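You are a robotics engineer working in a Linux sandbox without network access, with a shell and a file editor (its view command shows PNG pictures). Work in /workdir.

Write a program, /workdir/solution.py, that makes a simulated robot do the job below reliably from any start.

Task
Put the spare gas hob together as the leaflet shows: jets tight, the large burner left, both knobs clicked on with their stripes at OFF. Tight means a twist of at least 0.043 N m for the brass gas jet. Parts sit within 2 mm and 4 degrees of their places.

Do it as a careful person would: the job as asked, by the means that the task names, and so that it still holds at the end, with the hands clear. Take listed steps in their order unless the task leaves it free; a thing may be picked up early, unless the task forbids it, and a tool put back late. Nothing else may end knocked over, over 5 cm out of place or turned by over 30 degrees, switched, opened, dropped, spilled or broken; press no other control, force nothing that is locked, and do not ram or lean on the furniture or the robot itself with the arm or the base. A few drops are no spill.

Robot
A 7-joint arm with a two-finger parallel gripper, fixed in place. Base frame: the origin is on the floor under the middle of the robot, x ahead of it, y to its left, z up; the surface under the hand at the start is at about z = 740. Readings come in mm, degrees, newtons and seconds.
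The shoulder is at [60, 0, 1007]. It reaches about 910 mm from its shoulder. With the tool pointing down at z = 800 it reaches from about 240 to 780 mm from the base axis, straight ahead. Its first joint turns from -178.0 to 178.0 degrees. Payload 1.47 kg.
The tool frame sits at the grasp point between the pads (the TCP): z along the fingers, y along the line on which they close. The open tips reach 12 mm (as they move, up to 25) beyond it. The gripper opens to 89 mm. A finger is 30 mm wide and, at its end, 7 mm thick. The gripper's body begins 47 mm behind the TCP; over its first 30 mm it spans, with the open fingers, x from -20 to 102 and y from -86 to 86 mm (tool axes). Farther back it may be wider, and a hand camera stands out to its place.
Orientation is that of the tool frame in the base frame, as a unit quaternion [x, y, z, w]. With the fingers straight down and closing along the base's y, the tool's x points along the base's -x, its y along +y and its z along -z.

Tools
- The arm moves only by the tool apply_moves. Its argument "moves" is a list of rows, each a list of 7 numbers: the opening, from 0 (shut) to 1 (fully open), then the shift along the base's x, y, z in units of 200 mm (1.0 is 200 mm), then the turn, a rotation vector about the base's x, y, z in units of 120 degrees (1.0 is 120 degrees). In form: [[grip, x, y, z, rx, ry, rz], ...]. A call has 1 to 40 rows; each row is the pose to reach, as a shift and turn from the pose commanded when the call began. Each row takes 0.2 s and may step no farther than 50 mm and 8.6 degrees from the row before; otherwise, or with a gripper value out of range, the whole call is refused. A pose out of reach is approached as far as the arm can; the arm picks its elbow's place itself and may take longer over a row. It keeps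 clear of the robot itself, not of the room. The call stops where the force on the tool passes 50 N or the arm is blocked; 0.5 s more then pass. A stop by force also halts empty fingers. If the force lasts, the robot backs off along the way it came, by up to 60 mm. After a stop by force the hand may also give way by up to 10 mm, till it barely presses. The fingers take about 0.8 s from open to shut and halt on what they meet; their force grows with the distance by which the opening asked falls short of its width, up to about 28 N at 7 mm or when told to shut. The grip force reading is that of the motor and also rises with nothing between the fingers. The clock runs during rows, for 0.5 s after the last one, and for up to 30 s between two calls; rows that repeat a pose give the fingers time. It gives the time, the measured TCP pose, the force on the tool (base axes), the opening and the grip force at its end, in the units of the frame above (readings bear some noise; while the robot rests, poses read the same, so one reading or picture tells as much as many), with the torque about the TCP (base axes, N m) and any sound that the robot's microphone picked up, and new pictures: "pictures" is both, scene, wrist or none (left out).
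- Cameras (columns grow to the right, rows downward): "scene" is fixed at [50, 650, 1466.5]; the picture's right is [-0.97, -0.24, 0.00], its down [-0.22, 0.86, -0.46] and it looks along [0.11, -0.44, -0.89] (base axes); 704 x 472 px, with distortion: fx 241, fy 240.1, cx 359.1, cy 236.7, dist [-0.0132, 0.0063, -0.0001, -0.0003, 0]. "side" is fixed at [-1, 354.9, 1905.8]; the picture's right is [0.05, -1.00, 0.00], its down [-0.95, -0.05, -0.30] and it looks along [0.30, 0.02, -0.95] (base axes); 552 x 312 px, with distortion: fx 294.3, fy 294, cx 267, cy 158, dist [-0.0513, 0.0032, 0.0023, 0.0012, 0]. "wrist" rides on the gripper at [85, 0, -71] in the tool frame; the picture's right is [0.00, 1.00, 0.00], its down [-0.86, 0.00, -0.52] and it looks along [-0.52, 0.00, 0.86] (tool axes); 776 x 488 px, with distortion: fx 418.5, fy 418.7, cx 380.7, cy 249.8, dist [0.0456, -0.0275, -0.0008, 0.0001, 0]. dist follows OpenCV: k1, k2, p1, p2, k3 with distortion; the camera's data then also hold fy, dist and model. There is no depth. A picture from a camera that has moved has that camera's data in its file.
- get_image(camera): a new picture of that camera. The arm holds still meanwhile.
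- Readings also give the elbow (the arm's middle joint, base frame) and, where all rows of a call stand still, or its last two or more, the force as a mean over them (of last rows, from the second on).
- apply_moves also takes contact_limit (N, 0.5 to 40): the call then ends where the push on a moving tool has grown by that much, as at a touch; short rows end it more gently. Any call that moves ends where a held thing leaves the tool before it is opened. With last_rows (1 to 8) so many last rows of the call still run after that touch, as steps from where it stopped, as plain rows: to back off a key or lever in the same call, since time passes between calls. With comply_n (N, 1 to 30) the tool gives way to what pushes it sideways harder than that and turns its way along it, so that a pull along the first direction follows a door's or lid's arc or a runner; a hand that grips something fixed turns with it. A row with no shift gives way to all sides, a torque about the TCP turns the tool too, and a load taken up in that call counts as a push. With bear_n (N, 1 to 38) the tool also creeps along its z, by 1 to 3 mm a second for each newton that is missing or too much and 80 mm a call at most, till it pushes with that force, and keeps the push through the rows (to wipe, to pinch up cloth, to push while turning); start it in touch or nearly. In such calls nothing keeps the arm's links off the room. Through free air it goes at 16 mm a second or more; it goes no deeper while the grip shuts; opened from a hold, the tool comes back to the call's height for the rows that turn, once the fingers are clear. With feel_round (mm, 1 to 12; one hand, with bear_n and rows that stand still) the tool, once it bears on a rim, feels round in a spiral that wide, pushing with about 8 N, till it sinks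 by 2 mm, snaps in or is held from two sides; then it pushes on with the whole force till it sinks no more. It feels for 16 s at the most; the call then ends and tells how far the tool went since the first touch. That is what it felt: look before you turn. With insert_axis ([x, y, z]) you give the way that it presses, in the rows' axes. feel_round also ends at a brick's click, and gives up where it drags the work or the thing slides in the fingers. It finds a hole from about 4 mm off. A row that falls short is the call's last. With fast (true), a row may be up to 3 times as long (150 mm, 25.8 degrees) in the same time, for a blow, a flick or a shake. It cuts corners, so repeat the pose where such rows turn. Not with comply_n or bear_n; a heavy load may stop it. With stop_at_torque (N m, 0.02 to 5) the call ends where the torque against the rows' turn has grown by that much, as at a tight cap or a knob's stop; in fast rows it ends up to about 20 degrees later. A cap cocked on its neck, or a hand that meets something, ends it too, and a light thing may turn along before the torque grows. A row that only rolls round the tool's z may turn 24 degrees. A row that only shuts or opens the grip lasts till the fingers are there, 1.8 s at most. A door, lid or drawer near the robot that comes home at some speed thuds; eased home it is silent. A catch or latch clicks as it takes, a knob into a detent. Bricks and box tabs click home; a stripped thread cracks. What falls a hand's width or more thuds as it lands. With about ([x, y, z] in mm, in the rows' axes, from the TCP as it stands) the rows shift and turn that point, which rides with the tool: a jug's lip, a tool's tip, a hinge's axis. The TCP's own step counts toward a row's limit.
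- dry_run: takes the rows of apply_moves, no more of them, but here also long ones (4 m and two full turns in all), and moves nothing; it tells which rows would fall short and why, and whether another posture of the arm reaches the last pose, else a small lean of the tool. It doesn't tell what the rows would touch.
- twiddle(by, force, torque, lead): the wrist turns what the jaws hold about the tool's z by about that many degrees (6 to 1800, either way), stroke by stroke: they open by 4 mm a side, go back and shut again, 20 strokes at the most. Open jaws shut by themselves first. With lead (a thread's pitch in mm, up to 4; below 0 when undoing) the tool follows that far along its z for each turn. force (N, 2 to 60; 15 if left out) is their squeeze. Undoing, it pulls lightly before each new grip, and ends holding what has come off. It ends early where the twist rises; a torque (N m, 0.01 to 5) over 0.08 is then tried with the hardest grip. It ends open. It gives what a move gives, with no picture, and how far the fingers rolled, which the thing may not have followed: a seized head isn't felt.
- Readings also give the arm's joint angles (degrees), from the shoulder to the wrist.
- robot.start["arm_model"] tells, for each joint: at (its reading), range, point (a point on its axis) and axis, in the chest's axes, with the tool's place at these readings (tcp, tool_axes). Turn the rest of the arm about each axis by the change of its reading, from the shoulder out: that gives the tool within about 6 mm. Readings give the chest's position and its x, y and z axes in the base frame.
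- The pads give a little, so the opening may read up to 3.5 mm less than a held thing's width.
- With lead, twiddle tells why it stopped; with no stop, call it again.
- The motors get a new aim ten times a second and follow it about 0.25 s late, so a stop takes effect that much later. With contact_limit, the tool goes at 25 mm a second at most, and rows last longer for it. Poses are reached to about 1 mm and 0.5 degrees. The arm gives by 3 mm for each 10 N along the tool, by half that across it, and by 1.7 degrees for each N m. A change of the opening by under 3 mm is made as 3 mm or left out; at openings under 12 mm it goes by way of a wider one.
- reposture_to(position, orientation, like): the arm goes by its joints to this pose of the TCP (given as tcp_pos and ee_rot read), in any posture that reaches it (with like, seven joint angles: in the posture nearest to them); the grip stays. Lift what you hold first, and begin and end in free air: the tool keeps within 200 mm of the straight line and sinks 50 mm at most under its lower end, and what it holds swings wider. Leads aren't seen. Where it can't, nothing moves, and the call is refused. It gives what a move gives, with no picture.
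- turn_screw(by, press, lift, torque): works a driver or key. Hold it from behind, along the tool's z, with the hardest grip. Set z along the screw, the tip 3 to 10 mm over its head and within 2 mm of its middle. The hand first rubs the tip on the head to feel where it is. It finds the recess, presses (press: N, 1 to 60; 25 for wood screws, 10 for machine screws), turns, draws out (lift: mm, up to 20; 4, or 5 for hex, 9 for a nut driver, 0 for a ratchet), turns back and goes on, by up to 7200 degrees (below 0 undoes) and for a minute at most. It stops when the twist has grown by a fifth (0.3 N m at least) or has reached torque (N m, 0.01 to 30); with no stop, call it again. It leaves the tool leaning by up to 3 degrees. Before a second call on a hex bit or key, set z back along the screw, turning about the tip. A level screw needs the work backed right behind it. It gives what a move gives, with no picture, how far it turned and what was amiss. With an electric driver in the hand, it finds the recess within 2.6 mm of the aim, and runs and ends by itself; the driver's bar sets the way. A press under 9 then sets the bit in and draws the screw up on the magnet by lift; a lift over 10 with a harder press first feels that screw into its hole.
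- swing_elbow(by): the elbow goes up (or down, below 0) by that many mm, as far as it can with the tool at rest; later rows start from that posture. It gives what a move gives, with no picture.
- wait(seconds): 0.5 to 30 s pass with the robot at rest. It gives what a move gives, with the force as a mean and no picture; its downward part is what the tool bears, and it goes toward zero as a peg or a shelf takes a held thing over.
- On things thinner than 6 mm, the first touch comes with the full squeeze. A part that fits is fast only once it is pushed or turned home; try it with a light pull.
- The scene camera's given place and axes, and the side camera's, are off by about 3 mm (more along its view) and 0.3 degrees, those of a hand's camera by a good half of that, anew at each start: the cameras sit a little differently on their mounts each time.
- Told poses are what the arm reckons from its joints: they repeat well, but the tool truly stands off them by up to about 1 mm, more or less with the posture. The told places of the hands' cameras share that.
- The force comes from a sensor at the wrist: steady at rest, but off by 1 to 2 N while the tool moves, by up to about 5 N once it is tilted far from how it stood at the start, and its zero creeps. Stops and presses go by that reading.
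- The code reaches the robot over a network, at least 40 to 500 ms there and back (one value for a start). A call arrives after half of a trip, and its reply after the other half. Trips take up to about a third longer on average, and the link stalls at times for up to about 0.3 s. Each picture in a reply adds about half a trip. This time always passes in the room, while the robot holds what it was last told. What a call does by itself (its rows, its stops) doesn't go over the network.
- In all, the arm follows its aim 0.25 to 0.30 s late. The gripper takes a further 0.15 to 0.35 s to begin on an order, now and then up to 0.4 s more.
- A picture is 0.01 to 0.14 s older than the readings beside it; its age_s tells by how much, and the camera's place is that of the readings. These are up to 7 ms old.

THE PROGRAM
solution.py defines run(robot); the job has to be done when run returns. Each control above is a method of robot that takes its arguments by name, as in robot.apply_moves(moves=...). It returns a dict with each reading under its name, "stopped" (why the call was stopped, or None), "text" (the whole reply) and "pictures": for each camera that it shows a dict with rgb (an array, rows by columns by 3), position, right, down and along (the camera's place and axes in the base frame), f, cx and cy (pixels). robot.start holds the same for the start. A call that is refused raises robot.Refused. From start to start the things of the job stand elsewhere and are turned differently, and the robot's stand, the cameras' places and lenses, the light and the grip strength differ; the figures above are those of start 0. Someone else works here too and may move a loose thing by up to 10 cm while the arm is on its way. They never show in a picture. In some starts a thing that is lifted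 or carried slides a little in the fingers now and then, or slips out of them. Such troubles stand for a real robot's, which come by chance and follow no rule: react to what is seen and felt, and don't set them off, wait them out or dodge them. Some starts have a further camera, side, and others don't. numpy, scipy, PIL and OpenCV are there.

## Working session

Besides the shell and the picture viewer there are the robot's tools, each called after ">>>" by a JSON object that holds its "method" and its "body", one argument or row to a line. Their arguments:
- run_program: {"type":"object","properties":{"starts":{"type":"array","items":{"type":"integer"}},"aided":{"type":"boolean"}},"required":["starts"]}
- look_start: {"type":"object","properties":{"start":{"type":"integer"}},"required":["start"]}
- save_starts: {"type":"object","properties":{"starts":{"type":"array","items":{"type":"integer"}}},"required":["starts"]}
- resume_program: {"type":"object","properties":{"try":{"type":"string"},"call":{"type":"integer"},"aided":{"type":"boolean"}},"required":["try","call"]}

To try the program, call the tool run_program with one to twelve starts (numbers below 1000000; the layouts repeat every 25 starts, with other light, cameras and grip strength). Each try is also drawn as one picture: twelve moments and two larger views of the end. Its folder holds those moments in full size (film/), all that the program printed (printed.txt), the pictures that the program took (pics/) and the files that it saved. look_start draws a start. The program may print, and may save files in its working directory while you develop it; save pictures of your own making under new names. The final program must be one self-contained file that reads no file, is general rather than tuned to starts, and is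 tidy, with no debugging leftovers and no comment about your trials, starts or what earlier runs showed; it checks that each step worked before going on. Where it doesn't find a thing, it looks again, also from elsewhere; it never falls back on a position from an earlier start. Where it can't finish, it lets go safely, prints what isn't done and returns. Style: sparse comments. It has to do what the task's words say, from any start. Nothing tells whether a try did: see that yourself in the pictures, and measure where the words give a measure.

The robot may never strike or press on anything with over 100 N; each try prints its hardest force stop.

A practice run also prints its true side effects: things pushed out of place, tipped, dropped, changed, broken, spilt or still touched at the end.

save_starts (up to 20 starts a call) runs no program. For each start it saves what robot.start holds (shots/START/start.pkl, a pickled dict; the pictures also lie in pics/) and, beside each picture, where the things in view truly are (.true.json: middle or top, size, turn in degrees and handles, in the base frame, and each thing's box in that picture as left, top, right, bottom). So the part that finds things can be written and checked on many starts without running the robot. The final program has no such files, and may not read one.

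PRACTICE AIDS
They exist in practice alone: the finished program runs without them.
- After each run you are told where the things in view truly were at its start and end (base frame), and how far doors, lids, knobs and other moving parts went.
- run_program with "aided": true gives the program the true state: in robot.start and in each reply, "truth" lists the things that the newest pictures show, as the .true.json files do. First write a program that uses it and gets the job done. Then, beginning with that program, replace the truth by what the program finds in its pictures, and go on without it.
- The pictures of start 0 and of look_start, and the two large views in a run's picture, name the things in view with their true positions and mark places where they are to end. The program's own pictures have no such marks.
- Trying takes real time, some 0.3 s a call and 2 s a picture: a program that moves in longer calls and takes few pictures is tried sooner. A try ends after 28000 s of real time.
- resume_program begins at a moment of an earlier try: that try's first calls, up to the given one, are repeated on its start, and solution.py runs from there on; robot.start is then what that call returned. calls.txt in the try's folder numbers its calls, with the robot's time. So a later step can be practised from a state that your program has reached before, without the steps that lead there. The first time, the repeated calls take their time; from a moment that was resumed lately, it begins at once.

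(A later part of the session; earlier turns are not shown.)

```bash
cd /workdir && sed -n 1,340p src/f_job.py
```

```text
LEFT, RIGHT = -1, 1
STEPS = ([(part, side) for part in (JET, TUBE, RING) for side in (LEFT, RIGHT)]
         + [(LARGE_CROWN, LEFT), (SMALL_CROWN, RIGHT), (LARGE_CAP, LEFT), (SMALL_CAP, RIGHT)]
         + [(part, side) for part in (SUPPORT, KNOB) for side in (LEFT, RIGHT)])
SURVEY = ((-430, -10), (-400, -220), (-140, -230), (140, -230), (400, -220), (430, -10))
REST = vec(0, -105, 0)

# Per kind of part: height of the finger tips over its foot, room for each open finger,
# how high over its seat it may first touch, and the least score in a close picture.
Handling = namedtuple('Handling', 'tips room entry score')
HANDLING = {'jet': Handling(5, 5, 7, .4), 'tube': Handling(8, 5, 19, .4), 'ring': Handling(6.8, 5.5, 27, .6),
            'crown': Handling(3, 6, 10, .4), 'cap': Handling(7, 6, 8, .7), 'support': Handling(44, 7, 10, .6),
            'knob': Handling(14, 6, 11, .4)}


def handling(part):
    return HANDLING[part.name.split()[-1]]


def is_upright(pose):
    return pose.R[2, 2] > .9


def level_of(p):
    return TABLE if p[2] < HOB_TOP - 15 else HOB_TOP


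def hand_points(opening):
    """The corners of the fingers, the body and the camera in the tool frame."""
    fingers = [(x, side * (opening / 2 + y), tip(opening) - back) for x in (-15, 0, 15) for side in (-1, 1)
               for y, back in ((0, 0), (7, 0), (10, 20), (15, 32), (20, 42), (26, 51), (33, 60))]
    body = [(x, y, -47) for x in np.linspace(-20, 105, 8) for y in np.linspace(-1, 1, 9) * (86 if x < 30 else 40)]
    return np.array(fingers + body)


def gripping(point, R, width):
    """The hand's pose that has point between its finger tips, near their lower corner if the hand leans."""
    back = 11 * np.clip((R[:, 0] @ UP) / .4, -1, 1)
    return Pose(point + UP * (15 - abs(back)) * abs(R[2, 0]) - R @ vec(-back, 0, tip(width)), R)


class Job:
    def __init__(self, robot):
        self.robot, self.arm = robot, Arm(robot)
        self.fix, self.gains = np.zeros(6), np.ones(3)
        self.hob, self.held, self.origin = None, None, None
        self.surveyed, self.visited, self.fitted, self.leads = [], [], [], []
        self.setbacks = 0

    # Places

    def on_hob(self, place):
        return self.hob.p + self.hob.R @ place

    def in_hob_frame(self, p):
        return (p - self.hob.p) @ self.hob.R

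    @property
    def back(self):
        return bearing(self.hob.R[:, 1])

    def place_of(self, part, side):
        p = self.on_hob(vec(side * BURNER_X, SPINDLE_Y if part is KNOB else 0, part.seat))
        return Pose(p, Rz(self.back))

    def over_hob(self, p, margin=0.):
        q, (x0, x1, y0, y1) = self.in_hob_frame(p), HOB_BODY
        return (q[..., 0] > x0 - margin) & (q[..., 0] < x1 + margin) & (q[..., 1] > y0 - margin) & (q[..., 1] < y1 + margin)

    @property
    def headroom(self):
        """The height above which nothing stands on the table or the hob."""
        return HOB_TOP + max([11] + [part.seat + part.height for part, _ in self.fitted])

    def intrusion(self, hand, opening):
        """How deep the hand would reach into the hob, the fitted supports, the leaflet or past the table's ends."""
        q = self.in_hob_frame(hand_points(opening) @ hand.R.T + hand.p)
        x0, x1, y0, y1 = HOB_BODY
        blocks = [(x0 - 2, x1 + 2, y0 - 2, y1 + 2, .3)]
        blocks += [(side * BURNER_X - 79, side * BURNER_X + 79, -79, 79, 59) for part, side in self.fitted if part is SUPPORT]
        x, y, z = q.T
        depths = [np.min([x - b[0], b[1] - x, y - b[2], b[3] - y, b[4] - z], 0) for b in blocks]
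        depths += [np.minimum(300 - abs(x), y - 150 - .35 * z), abs(x) - 660]
        return max(0., np.max(depths))

    # Looking

    def snap(self):
        picture = self.robot.get_image(camera='wrist')['pictures']['wrist']
        return View(picture, self.arm.measured, self.arm.width, self.fix, self.gains)

    def viewpoint(self, target, distance, twist=0., pitch=25):
        """A pose within reach from which the camera looks at target, from as straight above as it can."""
        side = 1 if self.in_hob_frame(target)[0] > 0 else -1
        for extra, lean, swing in product((0, 40, 90), range(pitch, 60, 5), (0, 30, -30, 60, -60, 90)):
            R = tool(azimuth(target) + twist + side * swing, lean)
            p = target - R @ (GAZE * (distance + extra) + CAMERA)
            pose = Pose(at_height(p, max(p[2], 822)), R)
            if within_reach(pose, 12) and self.intrusion(pose, 89) == 0:
                return pose
        raise OutOfSight('the hand finds no place to look from')

    def look_at(self, target, distance, twist=0., pitch=25, opening=89):
        pose = self.viewpoint(target, distance, twist, pitch)
        self.arm.rise(self.headroom + 42)
        self.arm.opening = opening
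        self.arm.travel(pose, self.headroom + 42, empty=True)
        return self.snap()

    def find_hob(self, afresh=False):
        pictures = {} if afresh else self.robot.start['pictures']
        views = [View(picture, self.arm.measured if name == 'wrist' else None) for name, picture in pictures.items()]
        for direction in (None, 0, -25, 25, -50, 50):
            if direction is not None:
                self.arm.rise(950)
                self.arm.unfold(direction)
                self.arm.go(SHOULDER + Rz(direction) @ vec(400, 0, 100), tool(direction, 45))
                views = [self.snap()]
            guess = guess_hob(views) if views else None
            if guess is not None:
                self.hob = guess
                self.arm.unfold(azimuth(guess.p))
                if self.locate_hob():
                    return
        raise GaveUp('the hob is not to be found')

    def locate_hob(self):
        """Finds the hob afresh by its words, from higher up if need be."""
        for distance, twist in ((250, 0), (330, 0), (330, 50), (330, -50)):
            view = self.look_at(self.on_hob(vec(20, -100, 0)), distance, twist)
            rough = search_words(view, self.hob)
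            sightings = read_words(view, rough) if rough else []
            if len(sightings) >= 2 and np.ptp([place[0] for _, place, _ in sightings]) > 100:
                self.hob = fit_hob(sightings, rough)[0]
                return True
        return False

    def calibrate(self):
        """Views of the words from several sides tell how the hand camera really sits."""
        for extra in (0, 25, 50):
            views = [self.look_at(self.on_hob(vec(20, -103, 0)), distance + extra, twist, pitch) for twist, pitch, distance in
                     ((0, 25, 190), (80, 25, 230), (80, 0, 210), (0, 0, 180), (-80, 0, 210), (-80, 25, 230))]
            self.gains = self.gains * white_balance(views, self.hob)
            self.survey()
            readings = [read_words(view, self.hob) for view in views + self.surveyed]
            sightings = sum(readings, [])
            if sum(map(bool, readings[:len(views)])) >= 5 and len(sightings) >= 10:
                hob, fix, misses = fit_hob(sightings, self.hob, self.fix)
                if np.percentile(misses, 80) < 1.5:
                    self.hob, self.fix = hob, fix
                    return
            self.watch_hob()

    def hob_unmoved(self, view):
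        misses = [norm(view.project(self.on_hob(place)) - pixel) * norm(self.on_hob(place) - view.eye) / view.data['f']
                  for _, place, pixel in read_words(view, self.hob)]
        return bool(misses) and np.median(misses) < 3

    def track_hob(self, view):
        """Refines the hob's pose from a picture; False if that does not show the hob in its place."""
        sightings = read_words(view, self.hob)
        if len(sightings) < 2 or np.ptp([place[0] for _, place, _ in sightings]) < 100:
            return self.hob_unmoved(view)
        hob, _, misses = fit_hob(sightings, self.hob)
        if misses.max() > 1.5:
            return False
        share, swing = .25 if norm(hob.p - self.hob.p) < 3 else 1, rotvec(hob.R @ self.hob.R.T)
        self.hob = Pose(self.hob.p + share * (hob.p - self.hob.p), turn(share * swing) @ self.hob.R)
        return True

    def watch_hob(self, place=vec(20, -90, 0), twist=0):
        """A picture of the hob's top, after which the hob's pose is sure."""
        view = self.look_at(self.on_hob(place), 240, twist, opening=3)
        if self.track_hob(view):
            return view
        if not self.locate_hob():
            self.find_hob(afresh=True)
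        return self.look_at(self.on_hob(place), 240, twist, opening=3)

    def survey(self, shift=0.):
        places = [vec(x + shift * np.sign(x), y + shift, TABLE - HOB_TOP) for x, y in SURVEY]
        self.surveyed, self.visited = [self.look_at(self.on_hob(place), 350) for place in places], []

    def is_loose(self, part, p, view):
        """Whether a part that seems to stand at p can be a loose one."""
        x, y, _ = self.in_hob_frame(p)
        if level_of(p) == TABLE:
            hidden = self.over_hob(p + (view.eye - p) * (HOB_TOP - TABLE - part.face) / (view.eye[2] - TABLE))
            return (not hidden and not self.over_hob(p, 4) and not (170 < x < 215 and 10 < y < 60)
                    and abs(x) < 680 and -380 < y < (160 if abs(x) < 280 else 300))
        taken = [self.place_of(kind, side).p for kind, side in self.fitted if kind.name == part.name]
        return self.over_hob(p) and all(norm((other - p)[:2]) > 15 for other in taken)

    def sightings(self, view, part, half, levels):
        """Loose parts of a kind in a picture, as (score, pose)."""
        found = []
        for level in levels:
            centre = view.eye + view.axes[2] * (level - view.eye[2]) / view.axes[2][2]
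            if level > TABLE and not self.over_hob(centre, 40):
                continue
            crowns = [pose.p for kind in (LARGE_CROWN, SMALL_CROWN) if part is JET or part is TUBE
                      for score, pose in spot(view, kind, centre, half) if score > .4]
            found += [(score, pose) for score, pose in spot(view, part, centre, half)
                      if self.is_loose(part, pose.p, view) and all(norm((p - pose.p)[:2]) > 38 for p in crowns)]
        return found

    def examine(self, part, p):
        """Looks closely round p. Returns the part's exact pose and the picture, or None."""
        levels = (TABLE, HOB_TOP, HOB_TOP + part.seat) if part.seat > 5 else (TABLE, HOB_TOP)
        for attempt in range(4):
            distance = {'pan support': 255, 'drip ring': 205}.get(part.name, 185 if level_of(p) == TABLE else 160 + part.seat)
            try:
                view = self.look_at(at_height(p, level_of(p)), distance, twist=35 * (attempt // 2))
            except OutOfSight:
                return None
            found = [(score, pose) for score, pose in self.sightings(view, part, 180, levels) if score > handling(part).score]
            if not found:
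                return None
            pose = max(found, key=lambda f: f[0] - norm((f[1].p - p)[:2]) / 100)[1]
            if norm((pose.p - p)[:2]) < 30:
                exact = measure(view, part, pose)
                if exact is not None:
                    return exact, view
            p = pose.p
        return None

    def ranked_leads(self, part, side, dead_ends):
        """Places not yet visited where the survey shows something like the part, the likeliest first."""
        shape = KNOB_FROM_AFAR if part is KNOB else part
        ranked = [(min(score, .85) + .05 * np.tanh(side * self.in_hob_frame(pose.p)[0] / 200) - .25 * (pose.p[2] > TABLE)
                   - .15 * sum(norm(pose.p - other) < 60 for other in dead_ends), pose.p)
                  for view in self.surveyed for score, pose in self.sightings(view, shape, 320, (TABLE, HOB_TOP))
                  if score > .75 * handling(part).score]
        leads = []
        for _, p in sorted(ranked, key=lambda r: -r[0]):
            if all(norm(p - other) > 25 for other in leads + [other for kind, other in self.visited if kind is part]):
                leads.append(p)
        return leads[:6]

    def find(self, part, side):
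        """The pose of a loose part of this kind, and a close picture of it."""
        leads, self.leads, dead_ends = self.leads, [], []
        for search in range(5):
            if search > 1:
                self.survey(shift=(0, 50, -40)[search - 2])
                self.surveyed.append(self.look_at(self.on_hob(vec(0, -30, 0)), 300))
            for p in self.ranked_leads(part, side, dead_ends) if search else leads:
                self.visited.append((part, p))
                found = self.examine(part, p)
                if found:
                    return found
                dead_ends.append(p)
        raise GaveUp(f'the {part.name} is not to be found')

    # Gripping

    def clutter(self, view, hand, width, opening, level):
        """How much that is not bare table lies where the open fingers come down."""
        if level > TABLE + 20:
            return 0.
        x, y = np.meshgrid(np.linspace(-20, 20, 11), np.linspace(width / 2 + 4, opening / 2 + 24, 10))
        weight = np.tile(ramp(y, opening / 2 + 26, opening / 2 + 8), (2, 1))
        R = Rz(heading_of(hand.R))
        foot = at_height(hand.p + hand.R[:, 2] * tip(opening), level + 10)
        points = foot + np.tile(x, (2, 1))[..., None] * R[:, 0] + np.vstack([y, -y])[..., None] * R[:, 1]
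        rgb, seen = view.sample(view.project(points))
        return float(((1 - materials(rgb)['red']) * seen * weight).sum() / weight.sum())

    def grasps(self, part, pose):
        """Ways to grip a part as (cost, hand pose)."""
        foot, radial, tips = pose.p, azimuth(pose.p), handling(part).tips
        for pitch in (0, 10, 20, 30, 38):
            if part is JET and not is_upright(pose):
                middle = pose.p + pose.R[:, 2] * 9
                for heading in (bearing(pose.R[:, 2]), bearing(-pose.R[:, 2])):
                    for roll, shift in ((0, 0), (0, 8), (0, -8), (15, 0), (-15, 0), (28, 0), (-28, 0)):
                        hand = gripping(middle - UP * (5.8 - abs(roll) / 5) + along(heading) * shift, tool(heading, pitch), 14)
                        tilt = turn(along(heading) * roll)
                        yield (pitch + abs(roll) + abs(shift) + abs(wrap(heading - radial)) / 20,
                               Pose(middle + tilt @ (hand.p - middle), tilt @ hand.R))
            elif part is KNOB or part is SUPPORT:
                for swing in (0, 180) if part is KNOB else (0, 90, 180, 270):
                    heading = bearing(pose.R[:, 0]) + swing
                    point = foot + UP * tips - along(heading) * (42 if part is SUPPORT else 0)
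                    cost = swing / 3 if part is KNOB else abs(wrap(heading - radial)) / 6
                    yield 6 * pitch + cost, gripping(point, tool(heading, pitch), part.width)
            else:
                for swing in range(-135, 136, 15):
                    R = tool(radial + swing, pitch)
                    for offset in (-54.5, 54.5) if part is RING else (0,):
                        cost = pitch * (5 if part is RING or part is JET else 1) + abs(swing) / 15
                        yield cost, gripping(foot + UP * tips + R[:, 1] * offset, R, part.width)

    def choose_grasp(self, part, pose, view):
        opening = part.width + 2 * handling(part).room
        ranked = []
        for cost, hand in self.grasps(part, pose):
            if within_reach(hand) and within_reach(Pose(at_height(hand.p, self.headroom + 45), hand.R), 0):
                cost += 30 * self.intrusion(hand, opening)
                cost += 150 * self.clutter(view, hand, part.width, opening, level_of(pose.p)) * (part is not SUPPORT and part is not KNOB)
                ranked.append((cost, hand))
        if not ranked:
            raise Trouble(f'the {part.name} is out of reach')
        ranked.sort(key=lambda r: r[0])
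        close = [hand for cost, hand in ranked if cost < ranked[0][0] + 12]
        return close[int(self.setbacks) % len(close)]

    def still_there(self, view, part, pose):
        if part is JET:
            middle = pose.p + pose.R[:, 2] * 9
            seen = brass_middle(view, middle, 8)
            return seen is not None and norm(seen - middle) < (7 if abs(pose.R[2, 2]) > .9 else 4.5)
        now, share = fit_outline(view, part.outline, pose, on_level(part))
        return share > .4 and norm(now.p - pose.p) < 3

    def grip(self, part, pose, hand):
        arm = self.arm
        self.leads = [at_height(pose.p, level_of(pose.p))]
        self.visited += [(kind, self.leads[0]) for kind, _ in STEPS]
        arm.rise(self.headroom + 42)
        arm.opening = part.width + 2 * handling(part).room
        above = Pose(hand.p + UP * (part.height - handling(part).tips + 14), hand.R)
        arm.travel(above, max(above.p[2], self.headroom + 42), empty=True)
        if not self.still_there(self.snap(), part, pose):
            raise Trouble(f'the {part.name} is no longer where it was')
        if arm.lower(hand.p[2], limit=3, step=2.5):
            if arm.p[2] > hand.p[2] + 2.5:
                raise Trouble(f'the fingers met something beside the {part.name}')
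            arm.go(arm.p + UP * 1.1)
        arm.grip(0)
        if not max(part.width - 3, 1) < arm.width < part.width + 2.5:
            raise Trouble(f'the fingers did not get the {part.name}')
        inside = arm.R.T @ (pose.p - arm.p)
        if is_upright(pose):
            inside[1] = np.sign(inside[1]) * 54 if part is RING else 0
        self.held, self.origin = Held(part, inside, arm.R.T @ pose.R), Pose(arm.p, arm.R)

    def has_part(self):
```

```bash
cd /workdir && sed -n 340,660p src/f_job.py; cat src/dev.py src/drop.py
```

```text
    def has_part(self):
        return self.held is not None and self.arm.width > max(self.held.part.width - 3, 1)

    def is_fast(self):
        """A light pull on the gripped part; a loose one comes up with it."""
        arm, start = self.arm, self.arm.p
        if not arm.go(start + UP * 12, step=1.5, contact_limit=9 if self.held.part is SUPPORT else 4):
            return False
        arm.go(start)
        return True

    def holding_at(self, p, R):
        """The hand's pose that puts the held part's foot at p."""
        return Pose(p - R @ self.held.p, R)

    def carry(self, hand, least=0.):
        """Brings the hand over this pose, with the held part clear of everything."""
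        height = max(self.holding_at(UP * (self.headroom + 20), hand.R).p[2], least)
        self.arm.travel(Pose(at_height(hand.p, height), hand.R), height)
        if not self.has_part():
            raise Trouble(f'the {self.held.part.name} is no longer in the fingers')

    def carry_to_hob(self, hand):
        """As carry, but makes sure that the hob is still there. Returns a picture from over the pose."""
        self.carry(hand)
        view = self.snap()
        if self.setbacks >= 3 or self.hob_unmoved(view):
            return view
        for x in (20, -30):
            self.carry(Pose(self.on_hob(vec(x, -125, 0)), self.turned(self.back - heading_of(self.arm.R))), 880)
            if self.hob_unmoved(self.snap()):
                self.carry(hand)
                return self.snap()
        self.put_down(self.origin)
        raise Trouble('the hob is not to be seen in its place')

    def let_go(self):
        foot = self.arm.p + self.arm.R @ self.held.p
        self.leads = [at_height(foot, level_of(foot))]
        self.arm.grip(min(self.arm.width + 9, 89))
        self.held = None

    def put_down(self, hand):
        """Lowers the held part onto a level place, where the hand will be at about this pose."""
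        arm = self.arm
        self.carry(hand)
        arm.go(at_height(arm.p, min(arm.p[2], hand.p[2] + 20)))
        if not arm.lower(hand.p[2] - 8, step=2):
            arm.lower(self.holding_at(UP * (TABLE - 8), arm.R).p[2], step=2)
        self.let_go()

    def rest_on_hob(self, swing, lift=0.):
        """Puts the held part on the free place between the spindles; lift: its foot's height there."""
        hand = self.holding_at(self.on_hob(REST + UP * lift), self.turned(swing))
        self.carry_to_hob(hand)
        self.put_down(hand)

    def turned(self, swing):
        return Rz(swing) @ self.arm.R

    # Getting a part ready

    def lay_jet(self, pose, view):
        """Lays a jet on the hob with its bore to the left, where the hand has room to lie low."""
        self.grip(JET, pose, self.choose_grasp(JET, pose, view))
        heading = heading_of(self.arm.R) + self.back + 90 - bearing(-pose.R[:, 2])
        middle = self.held.p + self.held.R[:, 2] * 9
        self.held = Held(JET, middle * (1, 0, 1), self.held.R)
        hand = self.holding_at(self.on_hob(REST + UP * 7), tool(heading))
        self.carry_to_hob(hand)
        self.put_down(hand)

    def tip_jet(self, pose):
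        """Stands a lying jet up on its bore, or lays one down that stands on its nozzle."""
        arm, middle = self.arm, pose.p + pose.R[:, 2] * 9
        self.leads = [at_height(middle, HOB_TOP)]
        if abs(pose.R[2, 2]) < .5:
            heading, pitches, heights = bearing(-pose.R[:, 2]), (70, -20), (7, 9)
            R = tool(heading, 70)
            hand = Pose(at_height(middle, HOB_TOP + 1) - along(heading) * 3 - R @ vec(-15, 0, 24.9), R)
        else:
            heading, pitches, heights = self.back + 90, (-20, 70), (9, 7)
            R = tool(heading, -20)
            hand = Pose(at_height(middle, HOB_TOP + 12) + along(heading) * 6 - R @ vec(-15, 0, 24.9), R)
        arm.opening = 26
        arm.travel(Pose(hand.p + UP * 22, R), hand.p[2] + 45)
        if not self.still_there(self.snap(), JET, pose):
            raise Trouble('the jet is no longer where it was')
        if arm.lower(hand.p[2] - 3 * (pitches[0] > 0)):
            arm.go(arm.p + UP * 1.1)
        arm.grip(0)
        if not 11 < arm.width < 16:
            raise Trouble('the fingers did not get the jet')
        self.held, self.origin = Held(JET, arm.R.T @ (middle - arm.p) * (1, 0, 1), np.eye(3)), Pose(arm.p, arm.R)
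        arm.go(arm.p + UP * 25)
        R = tool(heading, pitches[1])
        arm.go(*self.holding_at(at_height(middle, HOB_TOP + 32), R))
        arm.go(*self.holding_at(at_height(middle, HOB_TOP + heights[1] + 5), R))
        arm.lower(arm.p[2] - 10)
        arm.grip(26)
        self.held = None
        arm.go(arm.p + UP * 40)

    def draw_near(self):
        """Slides the gripped support along the hob's side till an upright hand reaches it."""
        arm = self.arm
        upright, way = tool(heading_of(arm.R)), -self.hob.R[:, 1]
        start = arm.p + arm.R[:, 2] * 25 + UP * 25
        distance = next((d for d in range(30, 160, 10) if within_reach(Pose(start + way * d + UP * 90, upright), 15)), 160)
        arm.go(arm.p + UP * 1.5)
        arm.go(arm.p + way * distance, step=5, contact_limit=12)
        self.let_go()

    # Fitting

    def in_hand(self, view):
        """Where the held part now seems to sit in the hand, supposing it at the same height."""
        held, (p, R) = self.held, view.hand
        ahead, across = along(heading_of(R)), R[:, 1]
        give = np.array([[*ahead * 5, 0, 0, 0], [*across, 0, 0, 0], [0, 0, 0, *across * 3]])
        pose, share = fit_outline(view, held.part.outline, Pose(p + R @ held.p, R @ held.R), give)
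        return Held(held.part, R.T @ (pose.p - p), R.T @ pose.R), share

    def aim(self, part, side):
        """The hand's pose that puts the held part in its place."""
        place = self.place_of(part, side)
        if part is KNOB or part is SUPPORT:
            return self.holding_at(place.p, self.turned(self.back - heading_of(self.arm.R)))
        poses = [self.holding_at(place.p, self.turned(azimuth(place.p) + twist - heading_of(self.arm.R)))
                 for twist in (0, 30, -30, 60, -60)]
        return next((pose for pose in poses if within_reach(pose, 12)), poses[0])

    def lower_home(self, part, z):
        """Lowers the held part to its seat, feeling for the way in where it catches. Returns how far short it is."""
        arm = self.arm
        arm.go(at_height(arm.p, z + handling(part).entry + 3))
        arm.lower(z - 2)
        for reach in (2, 3.5):
            if arm.p[2] < z + (4.5 if part is JET else 3.5 if part is KNOB else 3):
                break
            arm.send([Pose(arm.p, arm.R)] * 3, bear_n=4, feel_round=reach, insert_axis=[0, 0, -1])
            arm.lower(z - 2)
        return arm.p[2] - z

    def start_thread(self):
        for _ in range(2):
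            self.arm.send([Pose(self.arm.p, Rz(-12 * k) @ self.arm.R) for k in range(1, 6)], bear_n=3)
        if not self.is_fast():
            raise Trouble('the jet has not caught its thread')

    def tighten(self):
        arm = self.arm
        arm.grip(22)
        self.held = None
        arm.go(arm.p, self.turned(azimuth(arm.p) - heading_of(arm.R)))
        for _ in range(4):
            arm.adopt(self.robot.twiddle(by=1200, force=15, torque=.07, lead=1.))
            if 'rose to the torque' in arm.reply['text']:
                break
            if arm.reply['stopped']:
                raise Trouble(arm.reply['stopped'])
        arm.opening = arm.width
        rest = self.robot.wait(seconds=.5)['moment'][2]
        arm.grip(0)
        twist = 0.
        for _ in range(12):
            arm.send([Pose(arm.p, Rz(-2.5) @ arm.R)] * 2)
            twist = arm.reply['moment'][2] - rest
            if twist > .065:
                break
        arm.grip(22)
        if twist <= .065:
            raise Trouble('the jet is not tight')

    def click_on(self):
        for force in (14, 24, 33, 40):
            self.arm.lower(self.arm.p[2] - 30, limit=force, step=1)
            if 'snap' in self.arm.reply['text'] or 'click' in self.arm.reply['text']:
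                break
        else:
            if not self.is_fast():
                raise Trouble('the knob did not click on')
        self.let_go()

    def has_slid(self, first, view):
        before, was = self.in_hand(first)
        now, share = self.in_hand(view)
        return share < .55 * was or abs(now.p[0] - before.p[0]) > 2.5

    def put_in_place(self, part, side, first):
        hand = self.aim(part, side)
        if self.has_slid(first, self.carry_to_hob(hand)) and self.setbacks < 5:
            raise Trouble(f'the {part.name} has slid in the fingers')
        self.leads = [at_height(self.place_of(part, side).p, HOB_TOP)]
        short = self.lower_home(part, hand.p[2])
        if short > (4.5 if part is JET else 3.5 if part is KNOB else 7 if part is SUPPORT else 3):
            raise Trouble(f'the {part.name} does not go down on its seat')
        if part is JET:
            self.start_thread()
            self.tighten()
        elif part is KNOB:
            self.click_on()
        else:
            self.let_go()

    def sits_right(self, part, side):
        for twist in (0, 40):
            view = self.watch_hob(vec(side * 40, -110 if part is KNOB else -80, 0), twist)
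            place = self.place_of(part, side)
            pose, share = fit_outline(view, part.outline, place, on_level(part))
            if share > .4 and norm(pose.p - place.p) < 3 and norm(rotvec(pose.R @ place.R.T)) < 4:
                return True
        return False

    def recover(self):
        """Leaves the hand empty and in free air, and the hob's pose sure."""
        arm = self.arm
        if self.has_part():
            if self.over_hob(arm.p) and self.is_fast():
                self.let_go()
            elif self.held.part is RING or self.held.part is SUPPORT or not self.over_hob(arm.p):
                self.put_down(self.origin)
            else:
                self.put_down(self.holding_at(self.on_hob(REST), arm.R))
        elif self.held:
            below = arm.p + arm.R @ self.held.p
            self.leads, self.held = [at_height(below, HOB_TOP if self.over_hob(below) else TABLE)], None
        elif arm.opening == 0:
            arm.grip(min(arm.width + 9, 89))
        arm.rise(self.headroom + 42)

    def advance(self, part, side):
        """Takes the part one stage on; True once it is fitted."""
        pose, view = self.find(part, side)
        if part is JET and not is_upright(pose):
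            at_rest = norm((pose.p - self.on_hob(REST))[:2]) < 35
            if at_rest and (pose.R[2, 2] < -.9 or pose.R[:, 2] @ self.hob.R[:, 0] > .9):
                self.tip_jet(pose)
            elif pose.R[2, 2] < -.9:
                self.grip(JET, Pose(pose.p - UP * 18, np.eye(3)), self.choose_grasp(JET, Pose(pose.p - UP * 18, np.eye(3)), view))
                self.rest_on_hob(0)
            else:
                self.lay_jet(pose, view)
            return False
        if part is not JET and part is not KNOB and norm(pose.p - self.place_of(part, side).p) < 3:
            return True
        hand = self.choose_grasp(part, pose, view)
        self.grip(part, pose, hand)
        first = self.snap()
        if part is SUPPORT and hand.R[2, 0] > .1 and level_of(pose.p) == TABLE:
            self.draw_near()
            return False
        if level_of(pose.p) > TABLE and norm(pose.p - self.on_hob(REST)) > 40 and self.is_fast():
            if part is JET:
                self.tighten()
            else:
                self.let_go()
        elif part is KNOB and self.held.R[0, 0] < 0:
            self.rest_on_hob(self.back + 90 - heading_of(hand.R))
            return False
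        else:
            self.put_in_place(part, side, first)
        if not self.sits_right(part, side):
            raise Trouble(f'the {part.name} does not sit right')
        return True

    def fit(self, part, side):
        self.leads, self.setbacks, troubled = [], 0, False
        while self.setbacks < 9:
            try:
                if troubled:
                    self.recover()
                    self.watch_hob()
                    troubled = False
                if self.advance(part, side):
                    return
                self.setbacks += .25
            except Trouble as trouble:
                print(f'{trouble}; trying again')
                self.setbacks, troubled = self.setbacks + 1, True
        raise GaveUp(f'the {part.name} would not go on')

    def run(self):
        self.find_hob()
        self.calibrate()
        for part, side in STEPS:
            self.fit(part, side)
            self.fitted.append((part, side))

    def withdraw(self):
        for _ in range(3):
            try:
                if self.hob is not None:
                    self.recover()
                self.arm.rise(950)
                return
            except (Trouble, self.robot.Refused) as trouble:
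                print(trouble)


def run(robot):
    job = Job(robot)
    try:
        job.run()
    except (Trouble, GaveUp, robot.Refused) as trouble:
        print(trouble)
    job.withdraw()
    for part, side in STEPS:
        if (part, side) not in job.fitted:
            print(f"Not done: the {'left' if side == LEFT else 'right'} {part.name}")


# ---- development hooks, not part of the final program
import pickle, sys, traceback, functools, time as _time
_LOG = open('log.txt', 'w'); _S = dict(n=0, pic=0, job=None, T=[], t=0)
def log(*a): print(*a, file=_LOG, flush=True)
def _r(x, k=1): return np.round(np.asarray(x, float), k).tolist()
def _where():
    names = [f.name for f in traceback.extract_stack() if f.name not in ('w', 'call', '_snap2', 'snap', '_run_code', '_run_module_as_main', '<module>', 'send', '_where', '<genexpr>', '<listcomp>', 'run', 'fit')]
    return '.'.join(names[-3:])
_KNOWN = ('time', 'tcp_pos', 'ee_rot', 'force:', 'moment', 'width', 'grasp_force', 'joint angles', 'elbow', 'chest', 'joints allow', 'mean force')
class Proxy:
    def __init__(s, r): s._r = r; s.start = r.start; s.Refused = r.Refused
    def __getattr__(s, name):
        def call(**kw):
            _S['n'] += 1
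            try: r = getattr(s._r, name)(**kw)
            except Exception as e: log(_S['n'], name, 'REFUSED', e); raise
            if name == 'get_image':
                _S['T'] = r.get('truth', []); _S['pic'] += 1; j = _S['job']; im = dict(r['pictures'][kw['camera']])
                im['rgb'] = cv2.imencode('.png', np.ascontiguousarray(im['rgb']))[1]
                pickle.dump(dict(im=im, hand=tuple(j.arm.measured), w=j.arm.width, fix=j.fix, gains=j.gains, hob=j.hob and tuple(j.hob), T=_S['T'], where=_where(),
                                 held=j.held and (j.held.part.name, j.held.p, j.held.R), fitted=[(p.name, q) for p, q in j.fitted]), open(f"v{_S['n']:04d}.pkl", 'wb'))
                log(_S['n'], 'PIC', _where())
            else:
                ex = [t for t in r['text'].split('\n') if not t.startswith(_KNOWN)]
                ex = ' '.join(ex).replace("the force on the tool changed by as much as was asked; the commanded pose now lies on the row's line, as far along as the tool got", 'TOUCH').replace('; the commanded pose is now the measured one', '')
                _S['t'] = r['time']
                log(_S['n'], _where() if name == 'apply_moves' else name, 't', r['time'], r['tcp_pos'], 'F', r['force'], 'Mz', r['moment'][2], 'w', r['width'], 'q', np.round(r['joint angles']).astype(int).tolist(), ex)
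            return r
        return call
def _true(part, p, T=None):
    T = [t for t in T or _S['T'] if part.name.split()[-1] == t['name'].split()[-1]]
    return min(T, key=lambda t: norm(vec(*t['centre']) - p)) if T else None
def _vs(part, pose):
    c = pose.p + pose.R[:, 2] * part.height / 2; t = _true(part, c)
    return '' if t is None else f"err {_r(c - t['centre'])} true tilt {t['tilt']} yaw {t['yaw']} mine {bearing(pose.R[:, 0]):.1f}"
def _hook(name, f):
    old = getattr(Job, name)
    @functools.wraps(old)
    def w(self, *a, **k):
        try: out = old(self, *a, **k)
        except (Trouble, GaveUp) as e:
            if not getattr(e, 'told', 0): e.told = 1; log('!!', name, e)
            raise
        try: t = f(self, out, *a, **k)
        except Exception as e: t = 'hook failed ' + repr(e)
        if t is not None: log('##', name, t)
        return out
    setattr(Job, name, w)
def _hob(j):
    T = [t for t in _S['T'] if t['name'] == 'spare gas hob']
    s = f'{_r(j.hob.p)} {j.back - 90:.2f}'
    if T: R = Rz(T[0]['yaw']); s += f" err {_r((j.hob.p - at_height(T[0]['centre'], 790) - R @ [-11.2, 30.9, 0])[:2])} {wrap(j.back - 90 - T[0]['yaw']):.2f}"
    return s
_hook('locate_hob', lambda j, o: f'{o} {_hob(j)}')
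_hook('calibrate', lambda j, o: f'{_r(j.fix, 2)} {_hob(j)}')
_hook('track_hob', lambda j, o, v: f'{o} {len(read_words(v, j.hob))} {_hob(j)}')
_hook('advance', lambda *a: None); _hook('recover', lambda *a: None); _hook('is_fast', lambda j, o: o)
_hook('hob_unmoved', lambda j, o, v: None if o else f'{o} {len(read_words(v, j.hob))}')
_hook('examine', lambda j, o, part, p, *a, **k: f'{part.name} at {_r(j.in_hob_frame(p), 0)} -> ' + ('None' if not o else f'{_r(o[0].p)} up {o[0].R[2, 2]:.0f} {_vs(part, o[0])}'))
_hook('choose_grasp', lambda j, o, part, *a: f'twist {wrap(heading_of(o.R) - azimuth(o.p)):.0f} pitch {np.degrees(np.arcsin(o.R[2, 0])):.0f} roll {np.degrees(np.arcsin(o.R[2, 1])):.0f} slack {slack(*o):.0f} intr {j.intrusion(o, part.width + 12):.0f}')
def _inhand(j, o, v):
    h, share = o; p, R = v.hand; t = _true(h.part, p, getattr(v, 'T', None))
    s = f'{h.part.name} shift {_r(h.p - j.held.p)} tilt {rotvec(h.R @ j.held.R.T)[1]:.1f} share {share:.2f}'
    if t: s += f" TRUE shift {_r(R.T @ (t['centre'] - p) - j.held.p - j.held.R[:, 2] * h.part.height / 2)} tilt {t['tilt']}"
    return s
_hook('in_hand', _inhand)
_hook('lower_home', lambda j, o, *a: f'short {o:.1f}')
def _sits(j, o, part, side):
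    pl = j.place_of(part, side); t = _true(part, pl.p + UP * part.height / 2)
    return f"{part.name} {side} {o} " + ('' if not t else f"{_vs(part, pl)} z {t['foot_top_z']}")
_hook('sits_right', _sits)
_hook('fit', lambda j, o, part, side: f"DONE {part.name} {side} setbacks {j.setbacks} t {_S['t']} cpu {_time.process_time():.0f}")
_init = Job.__init__
def _new(self, robot): _S['job'] = self; _init(self, robot)
Job.__init__ = _new
_run = run
def run(robot):
    _run(Proxy(robot)); print('calls', _S['n'], 'pictures', _S['pic'], 'time', _S['t'])
_snap = Job.snap
def _snap2(self):
    v = _snap(self); v.T = _S['T']; return v
Job.snap = _snap2


# ---- development only: lets go of parts in mid-carry to exercise the recovery
import random
_D = dict(armed=False, done=set(), rng=None)
_CHANCE = dict(jet=.25, tube=.5, ring=.35, crown=.5, cap=.5, support=.35, knob=.6)
_carry, _send, _fit = Job.carry, Arm.send, Job.fit
def _carry2(self, hand, least=0.):
    _D['rng'] = _D['rng'] or random.Random(int(self.robot.start['pictures']['wrist']['rgb'].sum()) + _SEED)
    key = len(self.fitted)
    if key not in _D['done']:
        _D['done'].add(key); _D['armed'] = _D['rng'].random() < _CHANCE[self.held.part.name.split()[-1]]
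    try: return _carry(self, hand, least)
    finally: _D['armed'] = False
def _send2(self, poses, **o):
    if _D['armed'] and norm((poses[-1].p - self.p)[:2]) > 30:
        _D['armed'] = False; k = _D['rng'].randrange(len(poses)); w = self.width
        rows = [[(w + 7) / 89 if i >= k else 0., *map(float, (p - self.p) / 200), *map(float, rotvec(R @ self.R.T) / 120)] for i, (p, R) in enumerate(poses[:k + 3])]
        r = self.robot.apply_moves(moves=rows); self.adopt(r); self.grip(0)
        j = _S['job']; v = j.snap(); t = _true(j.held.part, self.p)
        log('!! DROPPED', j.held.part.name, 'row', k, 'of', len(poses), 'hand', _r(j.in_hob_frame(self.p), 0), t and (_r(j.in_hob_frame(vec(*t['centre'])), 0), 'tilt', t['tilt']))
        raise Trouble('the held thing left the tool')
    return _send(self, poses, **o)
def _fit2(self, part, side):
    try: _fit(self, part, side)
    except GaveUp as e:
        print('GAVE UP', e); self.recover()
Job.carry, Arm.send, Job.fit = _carry2, _send2, _fit2
_SEED = 1
```

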